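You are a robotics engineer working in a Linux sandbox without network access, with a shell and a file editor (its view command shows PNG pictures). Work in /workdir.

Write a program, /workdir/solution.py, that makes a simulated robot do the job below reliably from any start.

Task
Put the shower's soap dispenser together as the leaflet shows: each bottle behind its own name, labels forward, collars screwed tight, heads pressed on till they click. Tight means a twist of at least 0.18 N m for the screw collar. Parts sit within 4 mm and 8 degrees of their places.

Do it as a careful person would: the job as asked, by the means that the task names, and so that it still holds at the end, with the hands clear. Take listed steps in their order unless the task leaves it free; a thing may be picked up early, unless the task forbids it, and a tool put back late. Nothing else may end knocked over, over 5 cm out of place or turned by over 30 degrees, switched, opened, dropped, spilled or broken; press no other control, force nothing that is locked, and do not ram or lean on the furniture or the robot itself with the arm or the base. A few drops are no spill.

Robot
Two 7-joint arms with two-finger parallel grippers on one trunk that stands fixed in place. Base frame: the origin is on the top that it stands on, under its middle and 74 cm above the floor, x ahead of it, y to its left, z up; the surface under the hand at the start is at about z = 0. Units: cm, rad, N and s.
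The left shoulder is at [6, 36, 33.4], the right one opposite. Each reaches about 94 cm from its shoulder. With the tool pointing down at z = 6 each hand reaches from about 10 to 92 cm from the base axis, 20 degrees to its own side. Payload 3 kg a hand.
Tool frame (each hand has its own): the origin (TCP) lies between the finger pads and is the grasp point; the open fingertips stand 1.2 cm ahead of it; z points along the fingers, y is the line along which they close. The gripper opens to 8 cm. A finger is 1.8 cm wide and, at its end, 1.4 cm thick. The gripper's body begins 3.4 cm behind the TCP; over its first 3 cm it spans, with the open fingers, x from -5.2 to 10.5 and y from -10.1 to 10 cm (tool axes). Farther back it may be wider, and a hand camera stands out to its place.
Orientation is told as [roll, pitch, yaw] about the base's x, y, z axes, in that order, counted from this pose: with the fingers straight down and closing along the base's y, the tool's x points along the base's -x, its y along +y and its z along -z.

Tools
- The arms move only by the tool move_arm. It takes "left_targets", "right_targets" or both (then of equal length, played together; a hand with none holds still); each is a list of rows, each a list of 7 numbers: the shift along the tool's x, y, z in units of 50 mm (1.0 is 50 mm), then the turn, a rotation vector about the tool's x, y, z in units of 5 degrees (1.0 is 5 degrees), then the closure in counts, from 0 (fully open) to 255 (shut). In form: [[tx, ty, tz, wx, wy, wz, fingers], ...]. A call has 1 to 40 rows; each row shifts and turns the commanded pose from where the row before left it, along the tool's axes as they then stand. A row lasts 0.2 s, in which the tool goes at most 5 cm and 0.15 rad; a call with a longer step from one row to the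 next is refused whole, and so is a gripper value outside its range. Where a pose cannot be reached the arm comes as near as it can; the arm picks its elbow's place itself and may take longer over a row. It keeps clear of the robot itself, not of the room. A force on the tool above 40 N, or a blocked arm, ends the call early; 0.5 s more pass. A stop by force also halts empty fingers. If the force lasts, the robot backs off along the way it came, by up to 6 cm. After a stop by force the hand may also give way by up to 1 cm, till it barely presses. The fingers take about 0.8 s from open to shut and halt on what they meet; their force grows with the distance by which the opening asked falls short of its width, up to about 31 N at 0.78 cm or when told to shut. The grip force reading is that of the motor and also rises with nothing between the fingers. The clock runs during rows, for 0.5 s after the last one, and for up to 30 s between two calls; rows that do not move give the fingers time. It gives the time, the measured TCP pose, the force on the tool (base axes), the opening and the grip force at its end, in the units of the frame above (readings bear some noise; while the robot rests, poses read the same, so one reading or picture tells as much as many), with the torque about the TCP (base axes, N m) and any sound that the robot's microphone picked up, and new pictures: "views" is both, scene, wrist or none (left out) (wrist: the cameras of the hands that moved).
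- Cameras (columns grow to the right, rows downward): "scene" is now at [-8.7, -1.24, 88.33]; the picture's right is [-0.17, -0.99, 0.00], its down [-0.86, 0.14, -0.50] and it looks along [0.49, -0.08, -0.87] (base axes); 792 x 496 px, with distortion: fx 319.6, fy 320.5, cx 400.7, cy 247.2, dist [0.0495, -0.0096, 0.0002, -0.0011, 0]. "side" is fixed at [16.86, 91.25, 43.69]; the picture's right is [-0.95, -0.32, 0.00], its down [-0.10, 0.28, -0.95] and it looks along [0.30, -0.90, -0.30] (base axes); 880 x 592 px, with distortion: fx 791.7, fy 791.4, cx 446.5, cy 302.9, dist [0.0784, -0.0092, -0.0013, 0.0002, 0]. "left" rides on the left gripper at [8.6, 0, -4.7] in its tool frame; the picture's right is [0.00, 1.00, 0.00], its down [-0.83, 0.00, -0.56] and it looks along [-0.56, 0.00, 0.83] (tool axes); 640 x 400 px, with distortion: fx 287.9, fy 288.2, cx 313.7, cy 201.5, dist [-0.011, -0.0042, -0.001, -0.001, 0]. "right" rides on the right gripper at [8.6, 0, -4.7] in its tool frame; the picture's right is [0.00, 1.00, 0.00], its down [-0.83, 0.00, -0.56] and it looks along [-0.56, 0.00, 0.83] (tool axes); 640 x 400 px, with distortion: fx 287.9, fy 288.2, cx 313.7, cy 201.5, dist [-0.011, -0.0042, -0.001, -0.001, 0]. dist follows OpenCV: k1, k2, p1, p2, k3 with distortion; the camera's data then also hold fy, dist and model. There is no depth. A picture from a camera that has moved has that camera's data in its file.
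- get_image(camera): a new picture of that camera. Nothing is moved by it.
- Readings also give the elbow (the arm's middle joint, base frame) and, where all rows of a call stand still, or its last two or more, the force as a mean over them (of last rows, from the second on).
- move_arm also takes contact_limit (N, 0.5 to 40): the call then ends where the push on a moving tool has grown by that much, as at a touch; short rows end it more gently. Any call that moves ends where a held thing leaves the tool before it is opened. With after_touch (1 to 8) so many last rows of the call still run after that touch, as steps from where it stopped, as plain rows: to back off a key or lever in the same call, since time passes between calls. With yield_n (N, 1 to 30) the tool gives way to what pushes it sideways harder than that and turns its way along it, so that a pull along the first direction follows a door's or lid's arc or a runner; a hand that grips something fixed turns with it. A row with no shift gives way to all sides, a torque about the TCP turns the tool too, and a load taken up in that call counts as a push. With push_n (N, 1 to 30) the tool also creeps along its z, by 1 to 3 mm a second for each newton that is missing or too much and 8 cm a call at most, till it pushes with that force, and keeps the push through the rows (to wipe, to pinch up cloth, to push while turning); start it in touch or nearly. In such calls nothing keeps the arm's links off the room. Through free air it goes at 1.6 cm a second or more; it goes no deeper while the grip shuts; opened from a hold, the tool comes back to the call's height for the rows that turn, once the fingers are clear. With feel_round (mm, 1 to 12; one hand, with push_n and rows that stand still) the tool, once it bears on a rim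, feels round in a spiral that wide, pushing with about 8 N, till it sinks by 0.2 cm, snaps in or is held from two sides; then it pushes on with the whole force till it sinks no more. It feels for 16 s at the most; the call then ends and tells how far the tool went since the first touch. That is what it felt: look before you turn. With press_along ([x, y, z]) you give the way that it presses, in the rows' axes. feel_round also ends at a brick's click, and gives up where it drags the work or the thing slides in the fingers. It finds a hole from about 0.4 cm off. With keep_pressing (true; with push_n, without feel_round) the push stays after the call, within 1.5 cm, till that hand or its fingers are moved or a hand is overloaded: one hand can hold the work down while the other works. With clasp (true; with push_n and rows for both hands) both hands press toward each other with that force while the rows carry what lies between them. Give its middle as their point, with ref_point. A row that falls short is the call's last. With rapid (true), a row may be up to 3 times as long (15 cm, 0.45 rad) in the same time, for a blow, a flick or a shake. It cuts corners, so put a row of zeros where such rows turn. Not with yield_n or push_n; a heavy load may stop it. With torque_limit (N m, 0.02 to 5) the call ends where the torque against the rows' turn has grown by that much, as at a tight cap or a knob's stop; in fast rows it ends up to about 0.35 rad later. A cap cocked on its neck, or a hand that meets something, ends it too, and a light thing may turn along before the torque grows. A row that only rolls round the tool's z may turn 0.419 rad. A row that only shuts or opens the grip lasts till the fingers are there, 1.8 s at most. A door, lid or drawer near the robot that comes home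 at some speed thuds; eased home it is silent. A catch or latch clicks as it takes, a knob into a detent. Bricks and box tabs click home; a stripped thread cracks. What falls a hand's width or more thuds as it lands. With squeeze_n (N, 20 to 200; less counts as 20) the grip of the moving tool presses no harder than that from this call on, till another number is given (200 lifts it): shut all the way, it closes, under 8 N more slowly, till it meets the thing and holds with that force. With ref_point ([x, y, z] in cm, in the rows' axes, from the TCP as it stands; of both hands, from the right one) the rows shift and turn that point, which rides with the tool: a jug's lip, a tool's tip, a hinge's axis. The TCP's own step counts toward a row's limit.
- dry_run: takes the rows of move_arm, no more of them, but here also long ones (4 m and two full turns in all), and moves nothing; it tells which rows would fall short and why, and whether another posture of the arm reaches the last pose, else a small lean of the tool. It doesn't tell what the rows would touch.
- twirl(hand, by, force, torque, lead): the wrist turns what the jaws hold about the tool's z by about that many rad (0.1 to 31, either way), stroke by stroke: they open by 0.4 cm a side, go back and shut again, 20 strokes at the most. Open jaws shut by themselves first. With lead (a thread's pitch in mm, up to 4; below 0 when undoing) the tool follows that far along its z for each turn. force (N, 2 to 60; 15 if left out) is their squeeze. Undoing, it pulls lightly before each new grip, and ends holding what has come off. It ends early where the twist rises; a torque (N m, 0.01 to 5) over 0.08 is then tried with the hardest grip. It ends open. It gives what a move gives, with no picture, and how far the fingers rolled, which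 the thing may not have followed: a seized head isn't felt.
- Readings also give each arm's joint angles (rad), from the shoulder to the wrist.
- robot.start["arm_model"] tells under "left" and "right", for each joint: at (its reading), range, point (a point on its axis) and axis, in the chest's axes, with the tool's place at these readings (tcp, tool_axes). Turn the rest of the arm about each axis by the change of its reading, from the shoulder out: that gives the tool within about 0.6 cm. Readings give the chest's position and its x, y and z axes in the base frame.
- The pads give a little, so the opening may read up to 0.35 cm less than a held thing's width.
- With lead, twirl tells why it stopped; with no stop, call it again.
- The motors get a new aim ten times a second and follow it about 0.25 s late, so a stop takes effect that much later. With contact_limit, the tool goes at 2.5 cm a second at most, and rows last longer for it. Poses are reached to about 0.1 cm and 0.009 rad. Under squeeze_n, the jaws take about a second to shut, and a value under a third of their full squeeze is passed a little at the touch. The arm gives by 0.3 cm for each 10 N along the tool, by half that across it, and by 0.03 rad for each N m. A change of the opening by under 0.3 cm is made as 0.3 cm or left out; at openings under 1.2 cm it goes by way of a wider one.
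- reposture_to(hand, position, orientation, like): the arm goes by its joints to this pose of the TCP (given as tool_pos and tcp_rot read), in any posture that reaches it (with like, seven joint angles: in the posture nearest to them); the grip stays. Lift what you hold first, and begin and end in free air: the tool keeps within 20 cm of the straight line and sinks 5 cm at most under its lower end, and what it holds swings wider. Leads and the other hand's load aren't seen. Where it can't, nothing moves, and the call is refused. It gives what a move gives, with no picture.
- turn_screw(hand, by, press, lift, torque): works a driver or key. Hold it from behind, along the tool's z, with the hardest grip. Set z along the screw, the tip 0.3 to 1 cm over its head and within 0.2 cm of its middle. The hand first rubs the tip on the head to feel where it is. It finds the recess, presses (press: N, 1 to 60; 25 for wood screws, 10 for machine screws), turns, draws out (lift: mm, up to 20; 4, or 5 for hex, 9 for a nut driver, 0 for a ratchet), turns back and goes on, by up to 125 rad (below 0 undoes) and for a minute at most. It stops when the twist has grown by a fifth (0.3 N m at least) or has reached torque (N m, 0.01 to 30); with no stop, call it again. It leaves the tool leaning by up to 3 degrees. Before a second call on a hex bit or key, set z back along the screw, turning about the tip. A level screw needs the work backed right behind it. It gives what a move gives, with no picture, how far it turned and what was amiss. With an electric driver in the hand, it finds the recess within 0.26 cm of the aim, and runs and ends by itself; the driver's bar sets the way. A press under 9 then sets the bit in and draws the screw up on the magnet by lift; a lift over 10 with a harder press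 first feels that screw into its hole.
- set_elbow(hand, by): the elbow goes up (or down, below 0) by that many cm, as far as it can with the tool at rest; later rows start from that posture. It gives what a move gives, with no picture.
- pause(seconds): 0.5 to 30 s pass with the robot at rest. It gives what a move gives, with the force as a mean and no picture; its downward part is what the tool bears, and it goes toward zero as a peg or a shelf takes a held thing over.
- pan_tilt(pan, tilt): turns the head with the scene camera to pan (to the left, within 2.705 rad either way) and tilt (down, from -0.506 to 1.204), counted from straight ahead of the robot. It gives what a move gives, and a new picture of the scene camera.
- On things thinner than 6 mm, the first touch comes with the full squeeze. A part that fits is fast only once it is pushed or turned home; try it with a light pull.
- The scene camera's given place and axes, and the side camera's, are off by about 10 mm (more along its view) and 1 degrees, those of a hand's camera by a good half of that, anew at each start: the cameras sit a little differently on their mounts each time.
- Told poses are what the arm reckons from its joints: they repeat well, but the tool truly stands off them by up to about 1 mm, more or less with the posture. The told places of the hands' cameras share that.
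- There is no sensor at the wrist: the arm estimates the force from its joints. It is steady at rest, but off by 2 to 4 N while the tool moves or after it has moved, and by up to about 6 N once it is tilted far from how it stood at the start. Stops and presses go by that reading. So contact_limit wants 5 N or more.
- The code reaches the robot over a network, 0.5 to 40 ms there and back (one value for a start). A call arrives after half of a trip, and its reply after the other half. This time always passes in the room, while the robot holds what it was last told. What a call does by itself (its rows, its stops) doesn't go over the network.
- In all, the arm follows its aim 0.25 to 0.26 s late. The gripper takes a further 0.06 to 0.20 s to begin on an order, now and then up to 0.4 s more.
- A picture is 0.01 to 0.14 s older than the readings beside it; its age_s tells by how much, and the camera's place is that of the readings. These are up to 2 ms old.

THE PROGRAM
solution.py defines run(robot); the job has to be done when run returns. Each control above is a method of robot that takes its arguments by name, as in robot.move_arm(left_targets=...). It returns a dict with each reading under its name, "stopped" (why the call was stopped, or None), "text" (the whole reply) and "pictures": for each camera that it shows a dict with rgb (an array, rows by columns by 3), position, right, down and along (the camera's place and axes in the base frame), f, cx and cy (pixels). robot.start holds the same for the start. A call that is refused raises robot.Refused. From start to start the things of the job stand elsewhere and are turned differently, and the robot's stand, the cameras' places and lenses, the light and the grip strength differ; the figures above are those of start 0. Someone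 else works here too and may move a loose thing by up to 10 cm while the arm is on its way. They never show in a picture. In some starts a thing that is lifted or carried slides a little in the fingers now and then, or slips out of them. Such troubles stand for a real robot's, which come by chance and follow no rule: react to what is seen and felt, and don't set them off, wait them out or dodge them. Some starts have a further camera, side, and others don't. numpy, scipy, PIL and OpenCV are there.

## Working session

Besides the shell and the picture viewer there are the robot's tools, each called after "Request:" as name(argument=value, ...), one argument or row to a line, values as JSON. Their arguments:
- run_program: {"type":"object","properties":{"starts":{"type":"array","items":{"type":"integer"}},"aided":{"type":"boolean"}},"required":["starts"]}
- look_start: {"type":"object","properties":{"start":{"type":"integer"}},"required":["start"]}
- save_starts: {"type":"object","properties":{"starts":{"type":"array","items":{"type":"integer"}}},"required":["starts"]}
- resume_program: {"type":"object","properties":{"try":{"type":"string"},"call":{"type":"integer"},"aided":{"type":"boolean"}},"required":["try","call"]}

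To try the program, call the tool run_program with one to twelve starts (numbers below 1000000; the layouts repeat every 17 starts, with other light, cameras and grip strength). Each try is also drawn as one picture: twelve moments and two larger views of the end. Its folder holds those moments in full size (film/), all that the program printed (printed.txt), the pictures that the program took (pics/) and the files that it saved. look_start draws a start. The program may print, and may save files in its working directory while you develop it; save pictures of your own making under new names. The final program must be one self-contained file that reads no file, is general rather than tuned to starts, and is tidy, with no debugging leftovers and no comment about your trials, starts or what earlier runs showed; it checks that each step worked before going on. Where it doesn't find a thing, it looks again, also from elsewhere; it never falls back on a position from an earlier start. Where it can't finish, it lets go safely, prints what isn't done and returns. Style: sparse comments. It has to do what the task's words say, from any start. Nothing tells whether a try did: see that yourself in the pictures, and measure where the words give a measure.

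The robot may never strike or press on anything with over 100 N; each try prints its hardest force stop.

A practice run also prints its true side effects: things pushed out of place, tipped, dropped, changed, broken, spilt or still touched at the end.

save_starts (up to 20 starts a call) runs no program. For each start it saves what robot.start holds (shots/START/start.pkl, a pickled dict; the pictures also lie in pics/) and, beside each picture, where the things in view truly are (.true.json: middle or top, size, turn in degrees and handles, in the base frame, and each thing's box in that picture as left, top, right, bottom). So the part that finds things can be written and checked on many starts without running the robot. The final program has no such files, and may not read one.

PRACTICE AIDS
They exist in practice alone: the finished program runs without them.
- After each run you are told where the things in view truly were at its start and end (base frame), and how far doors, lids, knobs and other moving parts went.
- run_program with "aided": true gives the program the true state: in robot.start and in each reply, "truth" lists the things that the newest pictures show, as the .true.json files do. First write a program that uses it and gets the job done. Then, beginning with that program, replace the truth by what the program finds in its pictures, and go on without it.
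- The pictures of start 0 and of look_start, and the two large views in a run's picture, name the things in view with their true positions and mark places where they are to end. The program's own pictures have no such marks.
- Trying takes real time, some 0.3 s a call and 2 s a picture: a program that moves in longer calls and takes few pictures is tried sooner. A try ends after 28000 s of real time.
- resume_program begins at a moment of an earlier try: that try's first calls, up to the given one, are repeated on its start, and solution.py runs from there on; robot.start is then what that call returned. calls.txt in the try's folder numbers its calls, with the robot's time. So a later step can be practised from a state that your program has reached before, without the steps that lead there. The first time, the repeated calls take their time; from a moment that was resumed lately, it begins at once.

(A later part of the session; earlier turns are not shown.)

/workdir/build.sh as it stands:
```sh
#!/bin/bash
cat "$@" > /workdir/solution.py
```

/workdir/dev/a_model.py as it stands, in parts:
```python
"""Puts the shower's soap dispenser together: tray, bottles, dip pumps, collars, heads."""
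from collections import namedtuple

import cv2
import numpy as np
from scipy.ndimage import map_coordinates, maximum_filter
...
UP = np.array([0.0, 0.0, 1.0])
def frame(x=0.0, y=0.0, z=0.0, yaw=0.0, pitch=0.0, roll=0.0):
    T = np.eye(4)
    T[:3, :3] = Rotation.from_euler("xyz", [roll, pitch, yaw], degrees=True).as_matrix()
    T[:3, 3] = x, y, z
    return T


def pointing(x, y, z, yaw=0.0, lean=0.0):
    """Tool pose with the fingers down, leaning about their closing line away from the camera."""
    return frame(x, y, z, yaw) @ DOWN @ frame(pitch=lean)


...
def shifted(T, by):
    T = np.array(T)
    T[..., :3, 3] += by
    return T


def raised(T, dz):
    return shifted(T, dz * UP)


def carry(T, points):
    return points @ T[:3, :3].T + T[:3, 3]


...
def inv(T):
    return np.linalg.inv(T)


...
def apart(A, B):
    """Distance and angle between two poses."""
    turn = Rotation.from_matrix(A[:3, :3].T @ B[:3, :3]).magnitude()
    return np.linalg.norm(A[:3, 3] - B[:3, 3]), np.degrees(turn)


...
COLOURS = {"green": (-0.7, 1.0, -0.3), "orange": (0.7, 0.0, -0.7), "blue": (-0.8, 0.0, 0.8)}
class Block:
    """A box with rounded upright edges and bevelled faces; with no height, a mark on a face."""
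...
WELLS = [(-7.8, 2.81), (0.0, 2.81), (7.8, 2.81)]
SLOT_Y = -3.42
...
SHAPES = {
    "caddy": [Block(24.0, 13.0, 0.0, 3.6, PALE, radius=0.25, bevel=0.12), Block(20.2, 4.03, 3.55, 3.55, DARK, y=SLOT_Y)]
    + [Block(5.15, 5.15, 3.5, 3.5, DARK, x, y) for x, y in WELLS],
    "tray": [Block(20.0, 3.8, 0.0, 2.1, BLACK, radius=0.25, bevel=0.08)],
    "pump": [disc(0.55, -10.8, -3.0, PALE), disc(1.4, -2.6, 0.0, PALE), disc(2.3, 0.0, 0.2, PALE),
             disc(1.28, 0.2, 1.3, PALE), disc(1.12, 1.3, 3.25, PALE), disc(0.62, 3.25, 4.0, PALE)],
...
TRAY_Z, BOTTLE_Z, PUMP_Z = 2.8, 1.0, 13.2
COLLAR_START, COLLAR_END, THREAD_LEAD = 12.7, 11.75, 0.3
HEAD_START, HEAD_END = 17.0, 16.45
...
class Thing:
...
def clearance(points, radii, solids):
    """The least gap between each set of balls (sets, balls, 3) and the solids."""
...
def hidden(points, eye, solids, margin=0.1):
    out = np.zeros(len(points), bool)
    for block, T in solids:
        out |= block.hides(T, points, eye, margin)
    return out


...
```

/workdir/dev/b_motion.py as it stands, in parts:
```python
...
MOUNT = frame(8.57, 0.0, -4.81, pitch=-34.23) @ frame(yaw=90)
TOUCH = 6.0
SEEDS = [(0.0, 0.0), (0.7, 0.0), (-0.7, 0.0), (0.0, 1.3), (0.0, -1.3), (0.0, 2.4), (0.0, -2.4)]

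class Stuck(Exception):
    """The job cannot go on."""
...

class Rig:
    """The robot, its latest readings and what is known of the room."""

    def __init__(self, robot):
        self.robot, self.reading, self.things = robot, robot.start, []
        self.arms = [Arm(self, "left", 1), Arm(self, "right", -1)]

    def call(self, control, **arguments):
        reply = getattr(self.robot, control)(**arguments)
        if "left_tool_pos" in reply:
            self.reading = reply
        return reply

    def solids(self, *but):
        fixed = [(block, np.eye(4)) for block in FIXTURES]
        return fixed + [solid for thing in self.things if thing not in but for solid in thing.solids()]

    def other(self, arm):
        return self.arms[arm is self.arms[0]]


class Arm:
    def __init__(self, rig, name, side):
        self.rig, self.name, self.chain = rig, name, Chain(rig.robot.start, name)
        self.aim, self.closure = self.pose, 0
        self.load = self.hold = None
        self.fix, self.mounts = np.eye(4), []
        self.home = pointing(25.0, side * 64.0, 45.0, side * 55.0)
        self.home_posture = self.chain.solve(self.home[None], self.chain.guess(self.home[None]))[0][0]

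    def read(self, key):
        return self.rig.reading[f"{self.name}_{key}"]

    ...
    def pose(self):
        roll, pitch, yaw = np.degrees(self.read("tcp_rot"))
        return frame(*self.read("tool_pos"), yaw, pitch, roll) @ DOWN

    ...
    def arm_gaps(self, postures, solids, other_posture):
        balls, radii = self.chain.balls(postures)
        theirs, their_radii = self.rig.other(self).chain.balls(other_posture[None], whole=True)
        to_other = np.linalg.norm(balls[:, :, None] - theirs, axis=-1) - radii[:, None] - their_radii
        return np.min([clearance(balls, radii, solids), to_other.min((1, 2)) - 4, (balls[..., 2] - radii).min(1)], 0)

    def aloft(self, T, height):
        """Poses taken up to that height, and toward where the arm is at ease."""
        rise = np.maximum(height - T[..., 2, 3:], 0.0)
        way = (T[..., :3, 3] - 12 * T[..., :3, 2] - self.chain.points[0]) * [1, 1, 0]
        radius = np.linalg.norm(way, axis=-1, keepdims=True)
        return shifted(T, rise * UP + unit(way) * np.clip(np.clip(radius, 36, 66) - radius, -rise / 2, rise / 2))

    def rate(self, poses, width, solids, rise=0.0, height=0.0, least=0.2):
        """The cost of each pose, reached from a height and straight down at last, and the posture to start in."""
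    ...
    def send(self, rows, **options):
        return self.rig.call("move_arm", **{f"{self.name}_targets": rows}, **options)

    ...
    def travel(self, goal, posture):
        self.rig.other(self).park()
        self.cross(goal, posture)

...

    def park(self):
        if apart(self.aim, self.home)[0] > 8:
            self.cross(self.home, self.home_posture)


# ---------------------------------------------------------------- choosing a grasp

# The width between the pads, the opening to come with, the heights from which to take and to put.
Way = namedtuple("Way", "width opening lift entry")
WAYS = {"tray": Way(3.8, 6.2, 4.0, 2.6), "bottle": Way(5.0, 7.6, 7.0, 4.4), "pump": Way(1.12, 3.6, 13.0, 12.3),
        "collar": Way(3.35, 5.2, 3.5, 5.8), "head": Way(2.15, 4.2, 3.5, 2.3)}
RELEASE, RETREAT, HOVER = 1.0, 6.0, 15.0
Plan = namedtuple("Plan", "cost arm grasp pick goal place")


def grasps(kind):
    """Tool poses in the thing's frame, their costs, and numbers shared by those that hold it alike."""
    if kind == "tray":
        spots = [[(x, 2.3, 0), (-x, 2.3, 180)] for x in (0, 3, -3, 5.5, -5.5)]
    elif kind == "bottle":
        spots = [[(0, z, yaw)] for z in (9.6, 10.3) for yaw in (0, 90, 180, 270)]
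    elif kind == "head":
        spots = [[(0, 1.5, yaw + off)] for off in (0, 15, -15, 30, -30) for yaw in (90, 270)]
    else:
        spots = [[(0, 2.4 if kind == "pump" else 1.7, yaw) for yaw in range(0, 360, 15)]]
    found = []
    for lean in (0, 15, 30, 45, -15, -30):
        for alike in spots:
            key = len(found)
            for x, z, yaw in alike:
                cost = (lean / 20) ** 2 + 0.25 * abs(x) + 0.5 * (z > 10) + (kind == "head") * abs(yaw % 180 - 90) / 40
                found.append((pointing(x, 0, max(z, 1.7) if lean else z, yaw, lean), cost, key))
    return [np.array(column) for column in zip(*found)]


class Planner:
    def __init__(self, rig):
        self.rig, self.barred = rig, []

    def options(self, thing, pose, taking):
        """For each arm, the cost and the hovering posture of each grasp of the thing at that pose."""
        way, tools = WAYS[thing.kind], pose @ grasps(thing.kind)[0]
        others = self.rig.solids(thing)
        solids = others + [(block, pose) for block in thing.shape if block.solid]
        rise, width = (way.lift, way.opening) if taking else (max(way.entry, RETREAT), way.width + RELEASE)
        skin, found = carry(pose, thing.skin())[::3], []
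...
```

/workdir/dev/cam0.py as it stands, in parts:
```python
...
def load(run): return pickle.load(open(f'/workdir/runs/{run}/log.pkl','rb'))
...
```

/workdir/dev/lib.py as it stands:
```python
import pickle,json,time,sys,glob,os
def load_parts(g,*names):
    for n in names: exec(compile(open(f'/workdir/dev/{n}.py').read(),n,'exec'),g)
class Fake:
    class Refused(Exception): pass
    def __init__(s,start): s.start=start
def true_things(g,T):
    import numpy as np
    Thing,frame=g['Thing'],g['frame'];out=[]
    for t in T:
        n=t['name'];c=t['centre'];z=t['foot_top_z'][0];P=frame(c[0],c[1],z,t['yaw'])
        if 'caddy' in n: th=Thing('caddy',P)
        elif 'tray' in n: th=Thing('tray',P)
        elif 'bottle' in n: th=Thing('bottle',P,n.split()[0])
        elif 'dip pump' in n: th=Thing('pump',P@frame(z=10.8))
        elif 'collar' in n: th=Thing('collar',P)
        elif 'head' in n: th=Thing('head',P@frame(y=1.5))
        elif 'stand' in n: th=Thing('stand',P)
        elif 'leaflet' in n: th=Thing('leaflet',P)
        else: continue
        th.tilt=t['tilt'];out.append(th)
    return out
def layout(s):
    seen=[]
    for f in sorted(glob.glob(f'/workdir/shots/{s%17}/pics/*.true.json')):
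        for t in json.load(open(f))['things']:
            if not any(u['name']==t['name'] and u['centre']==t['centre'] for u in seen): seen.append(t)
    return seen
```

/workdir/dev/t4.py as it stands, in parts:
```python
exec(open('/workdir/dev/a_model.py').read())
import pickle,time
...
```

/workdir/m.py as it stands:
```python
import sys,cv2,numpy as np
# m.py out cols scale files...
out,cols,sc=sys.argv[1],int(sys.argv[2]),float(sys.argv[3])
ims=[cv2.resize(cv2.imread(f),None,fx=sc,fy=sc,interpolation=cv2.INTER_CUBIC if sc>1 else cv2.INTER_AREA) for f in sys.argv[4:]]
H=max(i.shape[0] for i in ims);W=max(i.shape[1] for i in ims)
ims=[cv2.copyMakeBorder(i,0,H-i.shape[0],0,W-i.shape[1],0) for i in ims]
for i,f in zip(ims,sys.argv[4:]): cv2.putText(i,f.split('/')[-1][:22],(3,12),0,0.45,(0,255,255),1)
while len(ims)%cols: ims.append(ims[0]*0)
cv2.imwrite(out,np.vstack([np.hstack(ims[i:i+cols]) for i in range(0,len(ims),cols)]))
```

```bash
cd /workdir && python - <<'E'
s=open('dev/b_motion.py').read()
a=s.index("# ---------------------------------------------------------------- choosing a grasp")
s=s[:a]+'''# ---------------------------------------------------------------- choosing a grasp

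# How far a thing is lifted straight up when taken, and lowered straight down into its place.
LIFT = {"tray": 4.0, "bottle": 7.0, "pump": 13.0, "collar": 3.5, "head": 3.5}
ENTRY = {"tray": 2.6, "bottle": 4.4, "pump": 12.3, "collar": 5.8, "head": 2.3}
WIDEN, RELEASE, RETREAT, HOVER = 2.2, 1.0, 6.0, 15.0
Grasps = namedtuple("Grasps", "tools widths costs alike firm")
Plan = namedtuple("Plan", "cost arm grasp width pick goal place final")


@cache
def grasps(kind):
    """Tool poses in the thing's frame. Those that hold it alike, by its symmetry, share a number."""
    if kind == "tray":
        groups = [([(x, 0, 2.3, 0), (-x, 0, 2.3, 180)], 3.8, abs(x) / 3) for x in (0, 3, -3, 5.5, -5.5)]
    elif kind == "bottle":
        groups = [([(0, 0, z, yaw)], 5.0, z - 9.6) for z in (9.6, 10.3) for yaw in (0, 90, 180, 270)]
    elif kind == "head":
        groups = [([(0, 0, 1.5, yaw + off)], 2.15, abs(off) / 40) for off in (0, 15, -15, 30, -30) for yaw in (90, 270)]
        groups += [([(0, -1.53, 1.7, yaw + off)], 5.2, 2 + abs(off) / 10) for off in (0, 10, -10) for yaw in (0, 180)]
    else:
        z, width = (2.4, 1.12) if kind == "pump" else (1.7, 3.35)
        groups = [([(0, 0, z, yaw) for yaw in range(0, 360, 15)], width, 0.0)]
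    rows = [(pointing(x, y, max(z, 1.7) if lean else z, yaw, lean), width, cost + (lean / 20) ** 2, number, y == 0)
            for number, (lean, (spots, width, cost)) in enumerate(product((0, 15, 30, 45, -15, -30), groups))
            for x, y, z, yaw in spots]
    return Grasps(*(np.array(column) for column in zip(*rows)))


class Planner:
    def __init__(self, rig):
        self.rig, self.barred = rig, []

    def options(self, thing, pose, taking):
        """For each arm, the cost and the hovering posture of each grasp of the thing at that pose."""
        every, others = grasps(thing.kind), self.rig.solids(thing)
        tools, solids = pose @ every.tools, others + [(block, pose) for block in thing.shape if block.solid]
        rise, play = (LIFT[thing.kind], WIDEN) if taking else (max(ENTRY[thing.kind], RETREAT), RELEASE)
        skin, found = carry(pose, thing.skin())[::3], []
        for arm in self.rig.arms:
            cost, postures = np.full(len(tools), np.inf), np.zeros((len(tools), 7))
            for width in set(every.widths[every.firm | taking]):
                some = every.widths == width
                cost[some], postures[some] = arm.rate(tools[some], width + play, solids, rise, HOVER)
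            eyes = arm.aloft(raised(tools, rise), HOVER) if taking else raised(tools, ENTRY[thing.kind])
            for i in np.flatnonzero(np.isfinite(cost)):
                cost[i] += 3 * hidden(skin, (eyes[i] @ MOUNT)[:3, 3], others).mean() ** 2
            for barred_arm, tool in self.barred:
                if barred_arm is arm:
                    cost[np.abs(tools - tool).max((1, 2)) < 0.2] = np.inf
            found.append((cost, postures))
        return found

    def match(self, thing, takes, goal, puts, final):
        every, plans = grasps(thing.kind), []
        for arm, (take, first), (put, last) in zip(self.rig.arms, takes, puts):
            total = (take + every.costs)[:, None] + put + 0.12 * np.abs(first[:, None] - last).sum(2)
            total[every.alike[:, None] != every.alike] = np.inf
            i, j = np.unravel_index(total.argmin(), total.shape)
            end = goal @ every.tools[j] @ inv(every.tools[i])
            plans.append(Plan(total[i, j], arm, every.tools[i], every.widths[i], first[i], end, last[j], final))
        return min(plans, key=lambda plan: plan.cost)

    def free_spots(self, thing):
        spots = np.array([(x, y, 2.0) for x in range(22, 60, 3) for y in range(-45, 46, 3)])
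        room = clearance(spots[:, None], 0.0, self.rig.solids(thing)) - np.abs(thing.skin()[:, :2]).max()
        merit = np.minimum(room, 11) - 0.12 * np.abs(spots[:, 1]) - 0.1 * np.abs(spots[:, 0] - 38)
        chosen = []
        for i in np.argsort(-merit):
            if room[i] > 2 and all(np.linalg.norm(spots[i, :2] - spot) > 9 for spot in chosen):
                chosen.append(spots[i, :2])
        return chosen[:5]

    def detour(self, thing, takes, goal, puts):
        """The first half of the best way by a free spot on the table, at the cost of the whole way."""
        plans = []
        for spot in self.free_spots(thing):
            for yaw in range(0, {"tray": 180, "collar": 1}.get(thing.kind, 360), 60):
                stop = frame(*spot, 0.0, yaw)
                there = self.options(thing, stop, True)
                first, second = self.match(thing, takes, stop, there, False), self.match(thing, there, goal, puts, True)
                plans.append(first._replace(cost=first.cost + second.cost + 2))
            if min(plan.cost for plan in plans) < np.inf:
                break
        return plans

    def plan(self, things, goal):
        """The easiest of these like things to take to the goal, and the way."""
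        puts, tried = self.options(things[0], goal, False), []
        for thing in things:
            takes = self.options(thing, thing.pose, True)
            tried.append((self.match(thing, takes, goal, puts, True), thing, takes))
            if tried[-1][0].cost < 4.5:
                break
        plans = [(plan, thing) for plan, thing, _ in tried]
        if min(plan.cost for plan, _ in plans) > 10 and things[0].kind != "pump":
            _, thing, takes = min(tried, key=lambda entry: min((cost + grasps(entry[1].kind).costs).min() for cost, _ in entry[2]))
            plans += [(plan, thing) for plan in self.detour(thing, takes, goal, puts)]
        plan, thing = min(plans, key=lambda entry: entry[0].cost)
        if not np.isfinite(plan.cost):
            raise Stuck(f"no hand can take the {thing.name} to its place")
        return thing, plan
'''
s=s.replace(", (0.0, 2.4), (0.0, -2.4)]","]").replace("to_other.min((1, 2)) - 4","to_other.min((1, 2)) - 1").replace("pointing(25.0, side * 64.0, 45.0, side * 55.0)","pointing(20.0, side * 78.0, 45.0, side * 70.0)")
open('dev/b_motion.py','w').write(s)
s=open('dev/a_model.py').read()
s=s.replace("from collections import namedtuple\n","from collections import namedtuple\nfrom functools import cache\nfrom itertools import product\n")
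open('dev/a_model.py','w').write(s)
E
cat > dev/t5.py <<'E'
from lib import *
load_parts(globals(),'a_model','b_motion')
for s in map(int,sys.argv[1:]):
    rig=Rig(Fake(pickle.load(open(f'/workdir/shots/{s%17}/start.pkl','rb'))))
    rig.things=true_things(globals(),layout(s));P=Planner(rig)
    of=lambda k:[t for t in rig.things if t.kind==k]
    if s>=17:
        rng=np.random.default_rng(s)
        for t in of('bottle')+of('head'): t.pose=t.pose@frame(yaw=rng.uniform(0,360))
        if rng.random()<.5: of('caddy')[0].pose=of('caddy')[0].pose@frame(yaw=180)
    C=of('caddy')[0].pose
    jobs=[(of('tray'),C@frame(0,SLOT_Y,TRAY_Z))]
    jobs+=[([b for b in of('bottle') if b.colour==c],C@frame(*w,BOTTLE_Z)) for c,w in zip(COLOURS,WELLS)]
    for k,z in (('pump',PUMP_Z),('collar',COLLAR_START),('head',HEAD_END)):
        L=of(k);jobs+=[(L,C@frame(*w,z)) for w in WELLS]
    t0=time.time();out=[f'S{s}']
    for L,goal in jobs:
        for k in range(4):
            try: t,p=P.plan(L,goal)
            except Stuck as e: out.append(f'!!STUCK {[(t.name,t.pose[:2,3].round(1)) for t in L]}');L.pop().pose=goal;break
            lean=np.degrees(np.arcsin(p.grasp[2,0]))
            out.append(f"{t.name[:2]}:{p.arm.name[0]}{lean:.0f}/{p.cost:.0f}"+('' if p.final else f'>{p.goal[:2,3].round().tolist()}'))
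            t.pose=p.goal
            if p.final: L.remove(t);break
    print(' '.join(out),round(time.time()-t0),'s',flush=True)
E
cd dev && (python t5.py 0 1 2 3 4 5 6 7 8 > /tmp/o1 2>&1 & python t5.py 9 10 11 12 13 14 15 16 > /tmp/o2 2>&1; wait; cat /tmp/o1 /tmp/o2)
```

```text
S0 tr:l0/4 gr:r0/3 or:r0/2 bl:l0/3 pu:r0/3 pu:r0/3 pu:r0/3 co:l0/2 co:l0/2 co:r0/4 he:l0/2 he:l0/3 he:l30/5 29 s
S1 tr:r0/6 gr:r15/4 or:r15/4 bl:r0/3 pu:l0/3 pu:l0/3 pu:r0/3 co:l0/2 co:l0/2 co:l0/2 he:l0/3 he:l0/2 he:l0/3 29 s
S2 tr:l0/4 gr:r0/3 or:r0/3 bl:r15/3 pu:r0/3 pu:r0/3 pu:r0/3 co:l15/3 co:r0/4 co:r15/4 he:r0/6 he:l15/4 he:r45/8 29 s
S3 tr:r0/5 gr:r0/3 or:r0/3 bl:r0/3 pu:r0/3 pu:l0/3 pu:l0/3 co:l0/2 co:l0/2 co:l0/2 he:l0/2 he:l0/4 he:l15/3 29 s
S4 tr:l0/3 gr:l0/3 or:r0/3 bl:r0/2 pu:r0/3 pu:r0/3 pu:r0/3 co:l0/2 co:r0/4 co:r0/4 he:l-15/4 he:r30/5 he:l30/5 29 s
S5 tr:l0/5 gr:r0/3 or:r0/2 bl:r15/3 pu:r0/3 pu:r0/3 pu:r-15/3 co:l0/2 co:l-15/4 co:l30/7 he:l0/4 he:l15/4 he:r30/7 28 s
S6 tr:l0/4 gr:l0/3 or:r0/2 bl:r0/3 pu:r0/3 pu:r0/3 pu:r0/3 co:l0/2 co:l0/3 co:r15/4 he:l0/3 he:l0/3 he:r30/5 28 s
S7 tr:r0/4 gr:l0/3 or:r-15/4 bl:l15/3 pu:r0/3 pu:r0/3 pu:r0/3 co:l0/3 co:l0/3 co:l15/3 he:l0/3 he:l0/2 he:r15/4 28 s
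S8 tr:r0/4 gr:r0/2 or:r0/3 bl:l0/3 pu:r0/3 pu:r0/3 pu:r0/3 co:l0/2 co:l0/2 co:l0/2 he:l0/2 he:l0/2 he:l0/3 31 s
S9 tr:r0/4 gr:l0/3 or:r15/4 bl:r0/3 pu:l0/3 pu:l0/3 pu:l0/3 co:l0/2 co:l0/3 co:l0/2 he:l0/2 he:l0/3 he:l0/4 27 s
S10 tr:l0/4 gr:r0/3 or:r0/3 bl:r0/3 pu:r0/3 pu:r0/3 pu:r0/3 co:l0/2 co:l0/2 co:l-15/3 he:l0/3 he:l15/5 he:l30/6 28 s
S11 tr:l0/4 gr:r0/3 or:r0/3 bl:r0/3 pu:r0/3 pu:r0/3 pu:r0/3 co:l-15/3 co:l0/3 co:r-15/6 he:r45/9 he:l0/3 he:l15/7 27 s
S12 tr:l0/4 gr:l0/2 or:r45/14>[37.0, -42.0] or:r15/4 bl:r15/3 pu:r0/3 pu:r0/3 pu:r0/3 co:r0/2 co:l0/2 co:r0/2 he:l0/2 he:l0/2 he:r0/8>[34.0, -12.0] he:r0/2 46 s
S13 tr:r0/4 gr:r0/4 or:r0/3 bl:l0/3 pu:r0/3 pu:r0/3 pu:r0/3 co:l15/3 co:l-15/3 co:l0/2 he:l0/2 he:l15/5 he:l30/5 28 s
S14 tr:l0/4 gr:l0/2 or:r0/2 bl:l0/3 pu:r0/3 pu:r0/3 pu:r0/3 co:l0/2 co:l0/2 co:l0/3 he:l15/3 he:l15/3 he:l30/6 27 s
S15 tr:r0/6 gr:l45/13>[58.0, -21.0] gr:r0/2 or:r15/4 bl:r0/3 pu:r0/3 pu:r0/3 pu:r0/3 co:l0/3 co:l-15/4 co:l-15/6 he:r0/3 he:r-15/10 he:r45/18>[22.0, -15.0] he:r15/5 42 s
S16 tr:l0/4 gr:r0/3 or:r0/3 bl:r0/3 pu:r0/3 pu:r0/3 pu:r0/3 co:r0/3 co:l15/3 co:l0/3 he:l0/4 he:l0/2 he:l15/7 30 s
```

```bash
cd /workdir
python - <<'E'
s=open('/workdir/dev/b_motion.py').read()
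s=s.replace('''    def park(self):''','''    def visit(self, poses, extra=0.0):
        """Go to the easiest of these poses, if any can be had."""
        costs, postures = self.rate(poses, 8.0, self.rig.solids(self.load), least=2.0)
        costs = costs + extra + 0.15 * np.abs(postures - self.joints).sum(1)
        for best in np.argsort(costs)[:3]:
            if np.isfinite(costs[best]):
                try:
                    self.travel(poses[best], postures[best])
                    return True
                except Slipped as trouble:
                    print(trouble)
        return False

    def park(self):''')
s=s.replace('''class Rig:''','''def vantages(target, distance, yaws, leans):
    """Tool poses from which the hand's camera looks at the target."""
    poses = np.array([pointing(0, 0, 0, yaw, lean) for yaw, lean in product(yaws, leans)])
    cameras = poses @ MOUNT
    return shifted(poses, np.asarray(target) - distance * cameras[:, :3, 2] - cameras[:, :3, 3])


class Rig:''')
open('/workdir/dev/b_motion.py','w').write(s)
E
cat > dev/e2.py <<'E'

import sys; sys.path.insert(0,'/workdir/dev')
import lib, pickle
def run(robot):
    rig=Rig(robot);log=[]
    def look(arm,tag):
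        t=rig.reading['time_s']
        r=arm.send(2*[[0.0]*6+[arm.closure]],views='wrist')
        log.append((tag,arm.name,r['pictures'][arm.name],{k:v for k,v in r.items() if k!='pictures'}))
        print(tag,arm.name,t,r['time_s'],arm.pose[:3,3],np.round(apart(arm.pose,arm.aim),2),arm.joints)
    SHAPES['lid']=[Block(84,125,0,27,x=40)]
    lid=Thing('lid',np.eye(4));rig.things=[lid]
    for arm in rig.arms: arm.rise(max(38-arm.aim[2,3],0))
    for arm,side in zip(rig.arms,(1,-1)):
        for x in (22,48):
            if arm.visit(vantages([x,side*20,0],48,[0],[34])): look(arm,'survey')
    T=lib.true_things(globals(),[t for e in log for t in e[3]['truth']]+robot.start['truth'])
    caddy=[t for t in T if t.kind=='caddy'][0];leaf=[t for t in T if t.kind=='leaflet'][0]
    SHAPES['lid']=[Block(84,125,0,16.5,x=40)]
    rig.things=[Thing('lid',np.eye(4)),leaf]
    for arm in rig.arms[::-1]:
        for yaw in (-120,0,120):
            yaws=yaw+np.arange(-45,46,15);leans=(0,15)
            if arm.visit(vantages(caddy.pose[:3,3]+3.6*UP,27,yaws,leans),np.repeat(((yaws-yaw)/30)**2,2)): look(arm,'calib')
    pickle.dump(log,open('log.pkl','wb'))
E
./build.sh dev/a_model.py dev/b_motion.py dev/e2.py
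```

```text
(no output)
```

Request:
run_program(
  starts=[1,15],
  aided=true,
)

```text
start 1: the program ran to its end; ended at 67 s after 33 calls; force stops 0; side effects: none; picture: runs/009_start1/film.png
truly, at the start (base frame, cm): dispenser caddy middle [58.0, 5.6, 1.8], turned 179.0 degrees; drip tray middle [15.8, 4.4, 1.1], turned 80.0 degrees; green dispenser bottle middle [26.1, 30.4, 6.1], turned -93.0 degrees; dip pump middle [48.1, -14.0, 8.8], turned -62.0 degrees; orange dispenser bottle middle [37.2, 37.5, 6.1], turned -14.0 degrees; dip pump middle [50.9, -19.3, 8.8], turned -62.0 degrees; blue dispenser bottle middle [36.8, 22.7, 6.1], turned 96.0 degrees; dip pump middle [53.7, -24.7, 8.8], turned -62.0 degrees; screw collar middle [26.9, 2.0, 1.0], turned 118.0 degrees; pump head middle [31.4, -4.2, 1.1], turned -114.0 degrees; screw collar middle [37.9, -12.4, 1.0], turned 99.0 degrees; pump head middle [27.6, -10.4, 1.1], turned -71.0 degrees; screw collar middle [34.6, -22.7, 1.0], turned 60.0 degrees; pump head middle [15.5, -11.3, 1.1], turned -123.0 degrees; leaflet middle [62.1, 39.5, 13.3], turned -91.0 degrees; pump stand middle [50.9, -19.3, 6.1], turned -62.0 degrees
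truly, at the end (base frame, cm): dispenser caddy middle [58.0, 5.6, 1.8], turned 179.0 degrees; drip tray middle [15.8, 4.4, 1.1], turned 80.0 degrees; green dispenser bottle middle [26.1, 30.4, 6.1], turned -93.0 degrees; dip pump middle [48.1, -14.0, 8.8], turned -62.0 degrees; orange dispenser bottle middle [37.2, 37.5, 6.1], turned -14.0 degrees; dip pump middle [50.9, -19.3, 8.8], turned -62.0 degrees; blue dispenser bottle middle [36.8, 22.7, 6.1], turned 96.0 degrees; dip pump middle [53.7, -24.7, 8.8], turned -62.0 degrees; screw collar middle [26.9, 2.0, 1.0], turned 118.0 degrees; pump head middle [31.4, -4.2, 1.1], turned -114.0 degrees; screw collar middle [37.9, -12.4, 1.0], turned 99.0 degrees; pump head middle [27.6, -10.4, 1.1], turned -71.0 degrees; screw collar middle [34.6, -22.7, 1.0], turned 60.0 degrees; pump head middle [15.5, -11.3, 1.1], turned -123.0 degrees; pump stand middle [50.9, -19.3, 6.1], turned -62.0 degrees; leaflet middle [62.1, 39.5, 13.3], turned -91.0 degrees
survey left 6.8 7.7 [26.19 20.   39.19] [0.04 0.14] [ 0.496 -0.606 -0.037  2.473  0.243  1.806  0.466]
survey left 9.7 10.6 [52.24 20.   39.18] [0.04 0.02] [ 0.284  0.166 -0.023  1.67   0.157  1.88   0.264]
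survey right 18.0 18.9 [ 26.21 -19.98  39.24] [0.03 0.28] [ 0.499 -0.606 -0.038  2.471  0.243  1.806  0.469]
survey right 20.9 21.9 [ 52.24 -19.98  39.22] [0.03 0.22] [ 0.316  0.164 -0.058  1.67   0.161  1.878  0.264]
calib right 27.4 28.3 [59.34  6.88 22.23] [0.04 0.1 ] [ 0.592  0.415  0.087  1.874 -0.009  0.593 -3.252]
calib right 35.9 36.8 [56.11  5.62 22.23] [0.04 0.22] [0.614 0.543 0.044 1.553 0.147 1.257 0.592]
calib right 40.0 40.9 [58.94  3.95 22.25] [0.05 0.31] [ 0.77   0.485 -0.073  1.677 -0.264  1.044 -1.25 ]
calib left 53.5 54.4 [58.89  7.2  22.27] [0.06 0.27] [ 0.567  0.293 -0.01   1.977 -0.333  0.909 -1.321]
calib left 57.6 58.5 [56.13  5.56 22.27] [0.06 0.21] [0.494 0.356 0.017 1.84  0.127 1.176 0.447]
calib left 66.0 67.0 [62.66  0.97 21.17] [0.08 0.23] [ 0.492  0.48   0.07   1.716 -0.038  0.949 -3.346]

start 15: the program ran to its end; ended at 64 s after 32 calls; force stops 0; side effects: none; picture: runs/009_start15/film.png
truly, at the start (base frame, cm): dispenser caddy middle [30.6, 11.7, 1.8], turned 110.0 degrees; drip tray middle [14.7, 10.9, 1.1], turned -84.0 degrees; green dispenser bottle middle [23.0, 45.1, 6.1], turned 46.0 degrees; dip pump middle [43.3, -8.7, 8.8], turned -106.0 degrees; orange dispenser bottle middle [26.5, 31.5, 6.1], turned -105.0 degrees; dip pump middle [41.6, -14.5, 8.8], turned -106.0 degrees; blue dispenser bottle middle [37.5, 33.5, 6.1], turned 116.0 degrees; dip pump middle [40.0, -20.2, 8.8], turned -106.0 degrees; screw collar middle [29.5, -12.5, 1.0], turned 95.0 degrees; pump head middle [24.3, -5.1, 1.1], turned -87.0 degrees; screw collar middle [30.4, -19.2, 1.0], turned 67.0 degrees; pump head middle [4.6, -11.3, 1.1], turned -86.0 degrees; screw collar middle [27.2, -24.8, 1.0], turned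 90.0 degrees; pump head middle [8.5, -22.1, 1.1], turned -119.0 degrees; leaflet middle [58.8, 26.4, 13.3], turned -94.0 degrees; pump stand middle [41.6, -14.5, 6.1], turned -106.0 degrees
truly, at the end (base frame, cm): dispenser caddy middle [30.6, 11.7, 1.8], turned 110.0 degrees; drip tray middle [14.7, 10.9, 1.1], turned -84.0 degrees; green dispenser bottle middle [23.0, 45.1, 6.1], turned 46.0 degrees; dip pump middle [43.3, -8.7, 8.8], turned -106.0 degrees; orange dispenser bottle middle [26.5, 31.5, 6.1], turned -105.0 degrees; dip pump middle [41.6, -14.5, 8.8], turned -106.0 degrees; blue dispenser bottle middle [37.5, 33.5, 6.1], turned 116.0 degrees; dip pump middle [40.0, -20.2, 8.8], turned -106.0 degrees; screw collar middle [29.5, -12.5, 1.0], turned 95.0 degrees; pump head middle [24.3, -5.1, 1.1], turned -87.0 degrees; screw collar middle [30.4, -19.2, 1.0], turned 67.0 degrees; pump head middle [4.6, -11.3, 1.1], turned -86.0 degrees; screw collar middle [27.2, -24.8, 1.0], turned 90.0 degrees; pump head middle [8.5, -22.1, 1.1], turned -119.0 degrees; pump stand middle [41.6, -14.5, 6.1], turned -106.0 degrees; leaflet middle [58.8, 26.4, 13.3], turned -94.0 degrees
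survey left 6.9 7.8 [26.2  19.95 39.22] [0.05 0.1 ] [ 0.494 -0.606 -0.035  2.471  0.244  1.806  0.464]
survey left 9.8 10.7 [52.22 19.99 39.27] [0.05 0.08] [ 0.302  0.166 -0.042  1.669  0.157  1.881  0.262]
survey right 18.0 18.9 [ 26.27 -20.    39.21] [0.05 0.13] [ 0.499 -0.602 -0.038  2.47   0.241  1.808  0.466]
survey right 20.9 21.8 [ 52.22 -20.02  39.22] [0.02 0.11] [ 0.312  0.168 -0.054  1.669  0.159  1.883  0.26 ]
calib right 27.1 28.0 [31.47 13.32 22.25] [0.06 0.23] [ 0.946  0.082  0.147  2.365 -0.056  0.436 -3.046]
calib right 35.8 36.7 [28.78 11.68 22.25] [0.05 0.22] [0.93  0.15  0.133 2.161 0.255 0.979 0.904]
calib right 39.8 40.7 [31.5  10.05 22.22] [0.05 0.22] [ 1.075  0.154  0.052  2.15  -0.262  1.004 -0.806]
calib left 50.6 51.5 [31.1  13.46 22.26] [0.05 0.22] [ 0.735 -0.401  0.091  2.775 -0.23   0.922 -0.862]
calib left 54.2 55.1 [28.74 11.72 22.19] [0.04 0.14] [ 0.75  -0.382 -0.01   2.751  0.209  0.977  0.604]
calib left 63.0 63.9 [33.86  5.95 21.13] [0.06 0.31] [ 0.859 -0.218 -0.038  2.663 -0.009  0.696 -3.356]
```

```bash
cd /workdir && ls runs/009_start15/pics && python m.py v/a.png 3 1 $(ls runs/009_start15/pics/*.png | grep -v 000_ | head -9) && sed -i 's/^        print(tag,arm.name,t.*$//' dev/e2.py && ./build.sh dev/a_model.py dev/b_motion.py dev/e2.py
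```

```text
000_left.json
000_left.png
000_right.json
000_right.png
000_scene.json
000_scene.png
000_side.json
000_side.png
006_left.json
006_left.png
008_left.json
008_left.png
014_right.json
014_right.png
017_right.json
017_right.png
020_right.json
020_right.png
025_right.json
025_right.png
027_right.json
027_right.png
034_left.json
034_left.png
037_left.json
037_left.png
042_left.json
042_left.png
```

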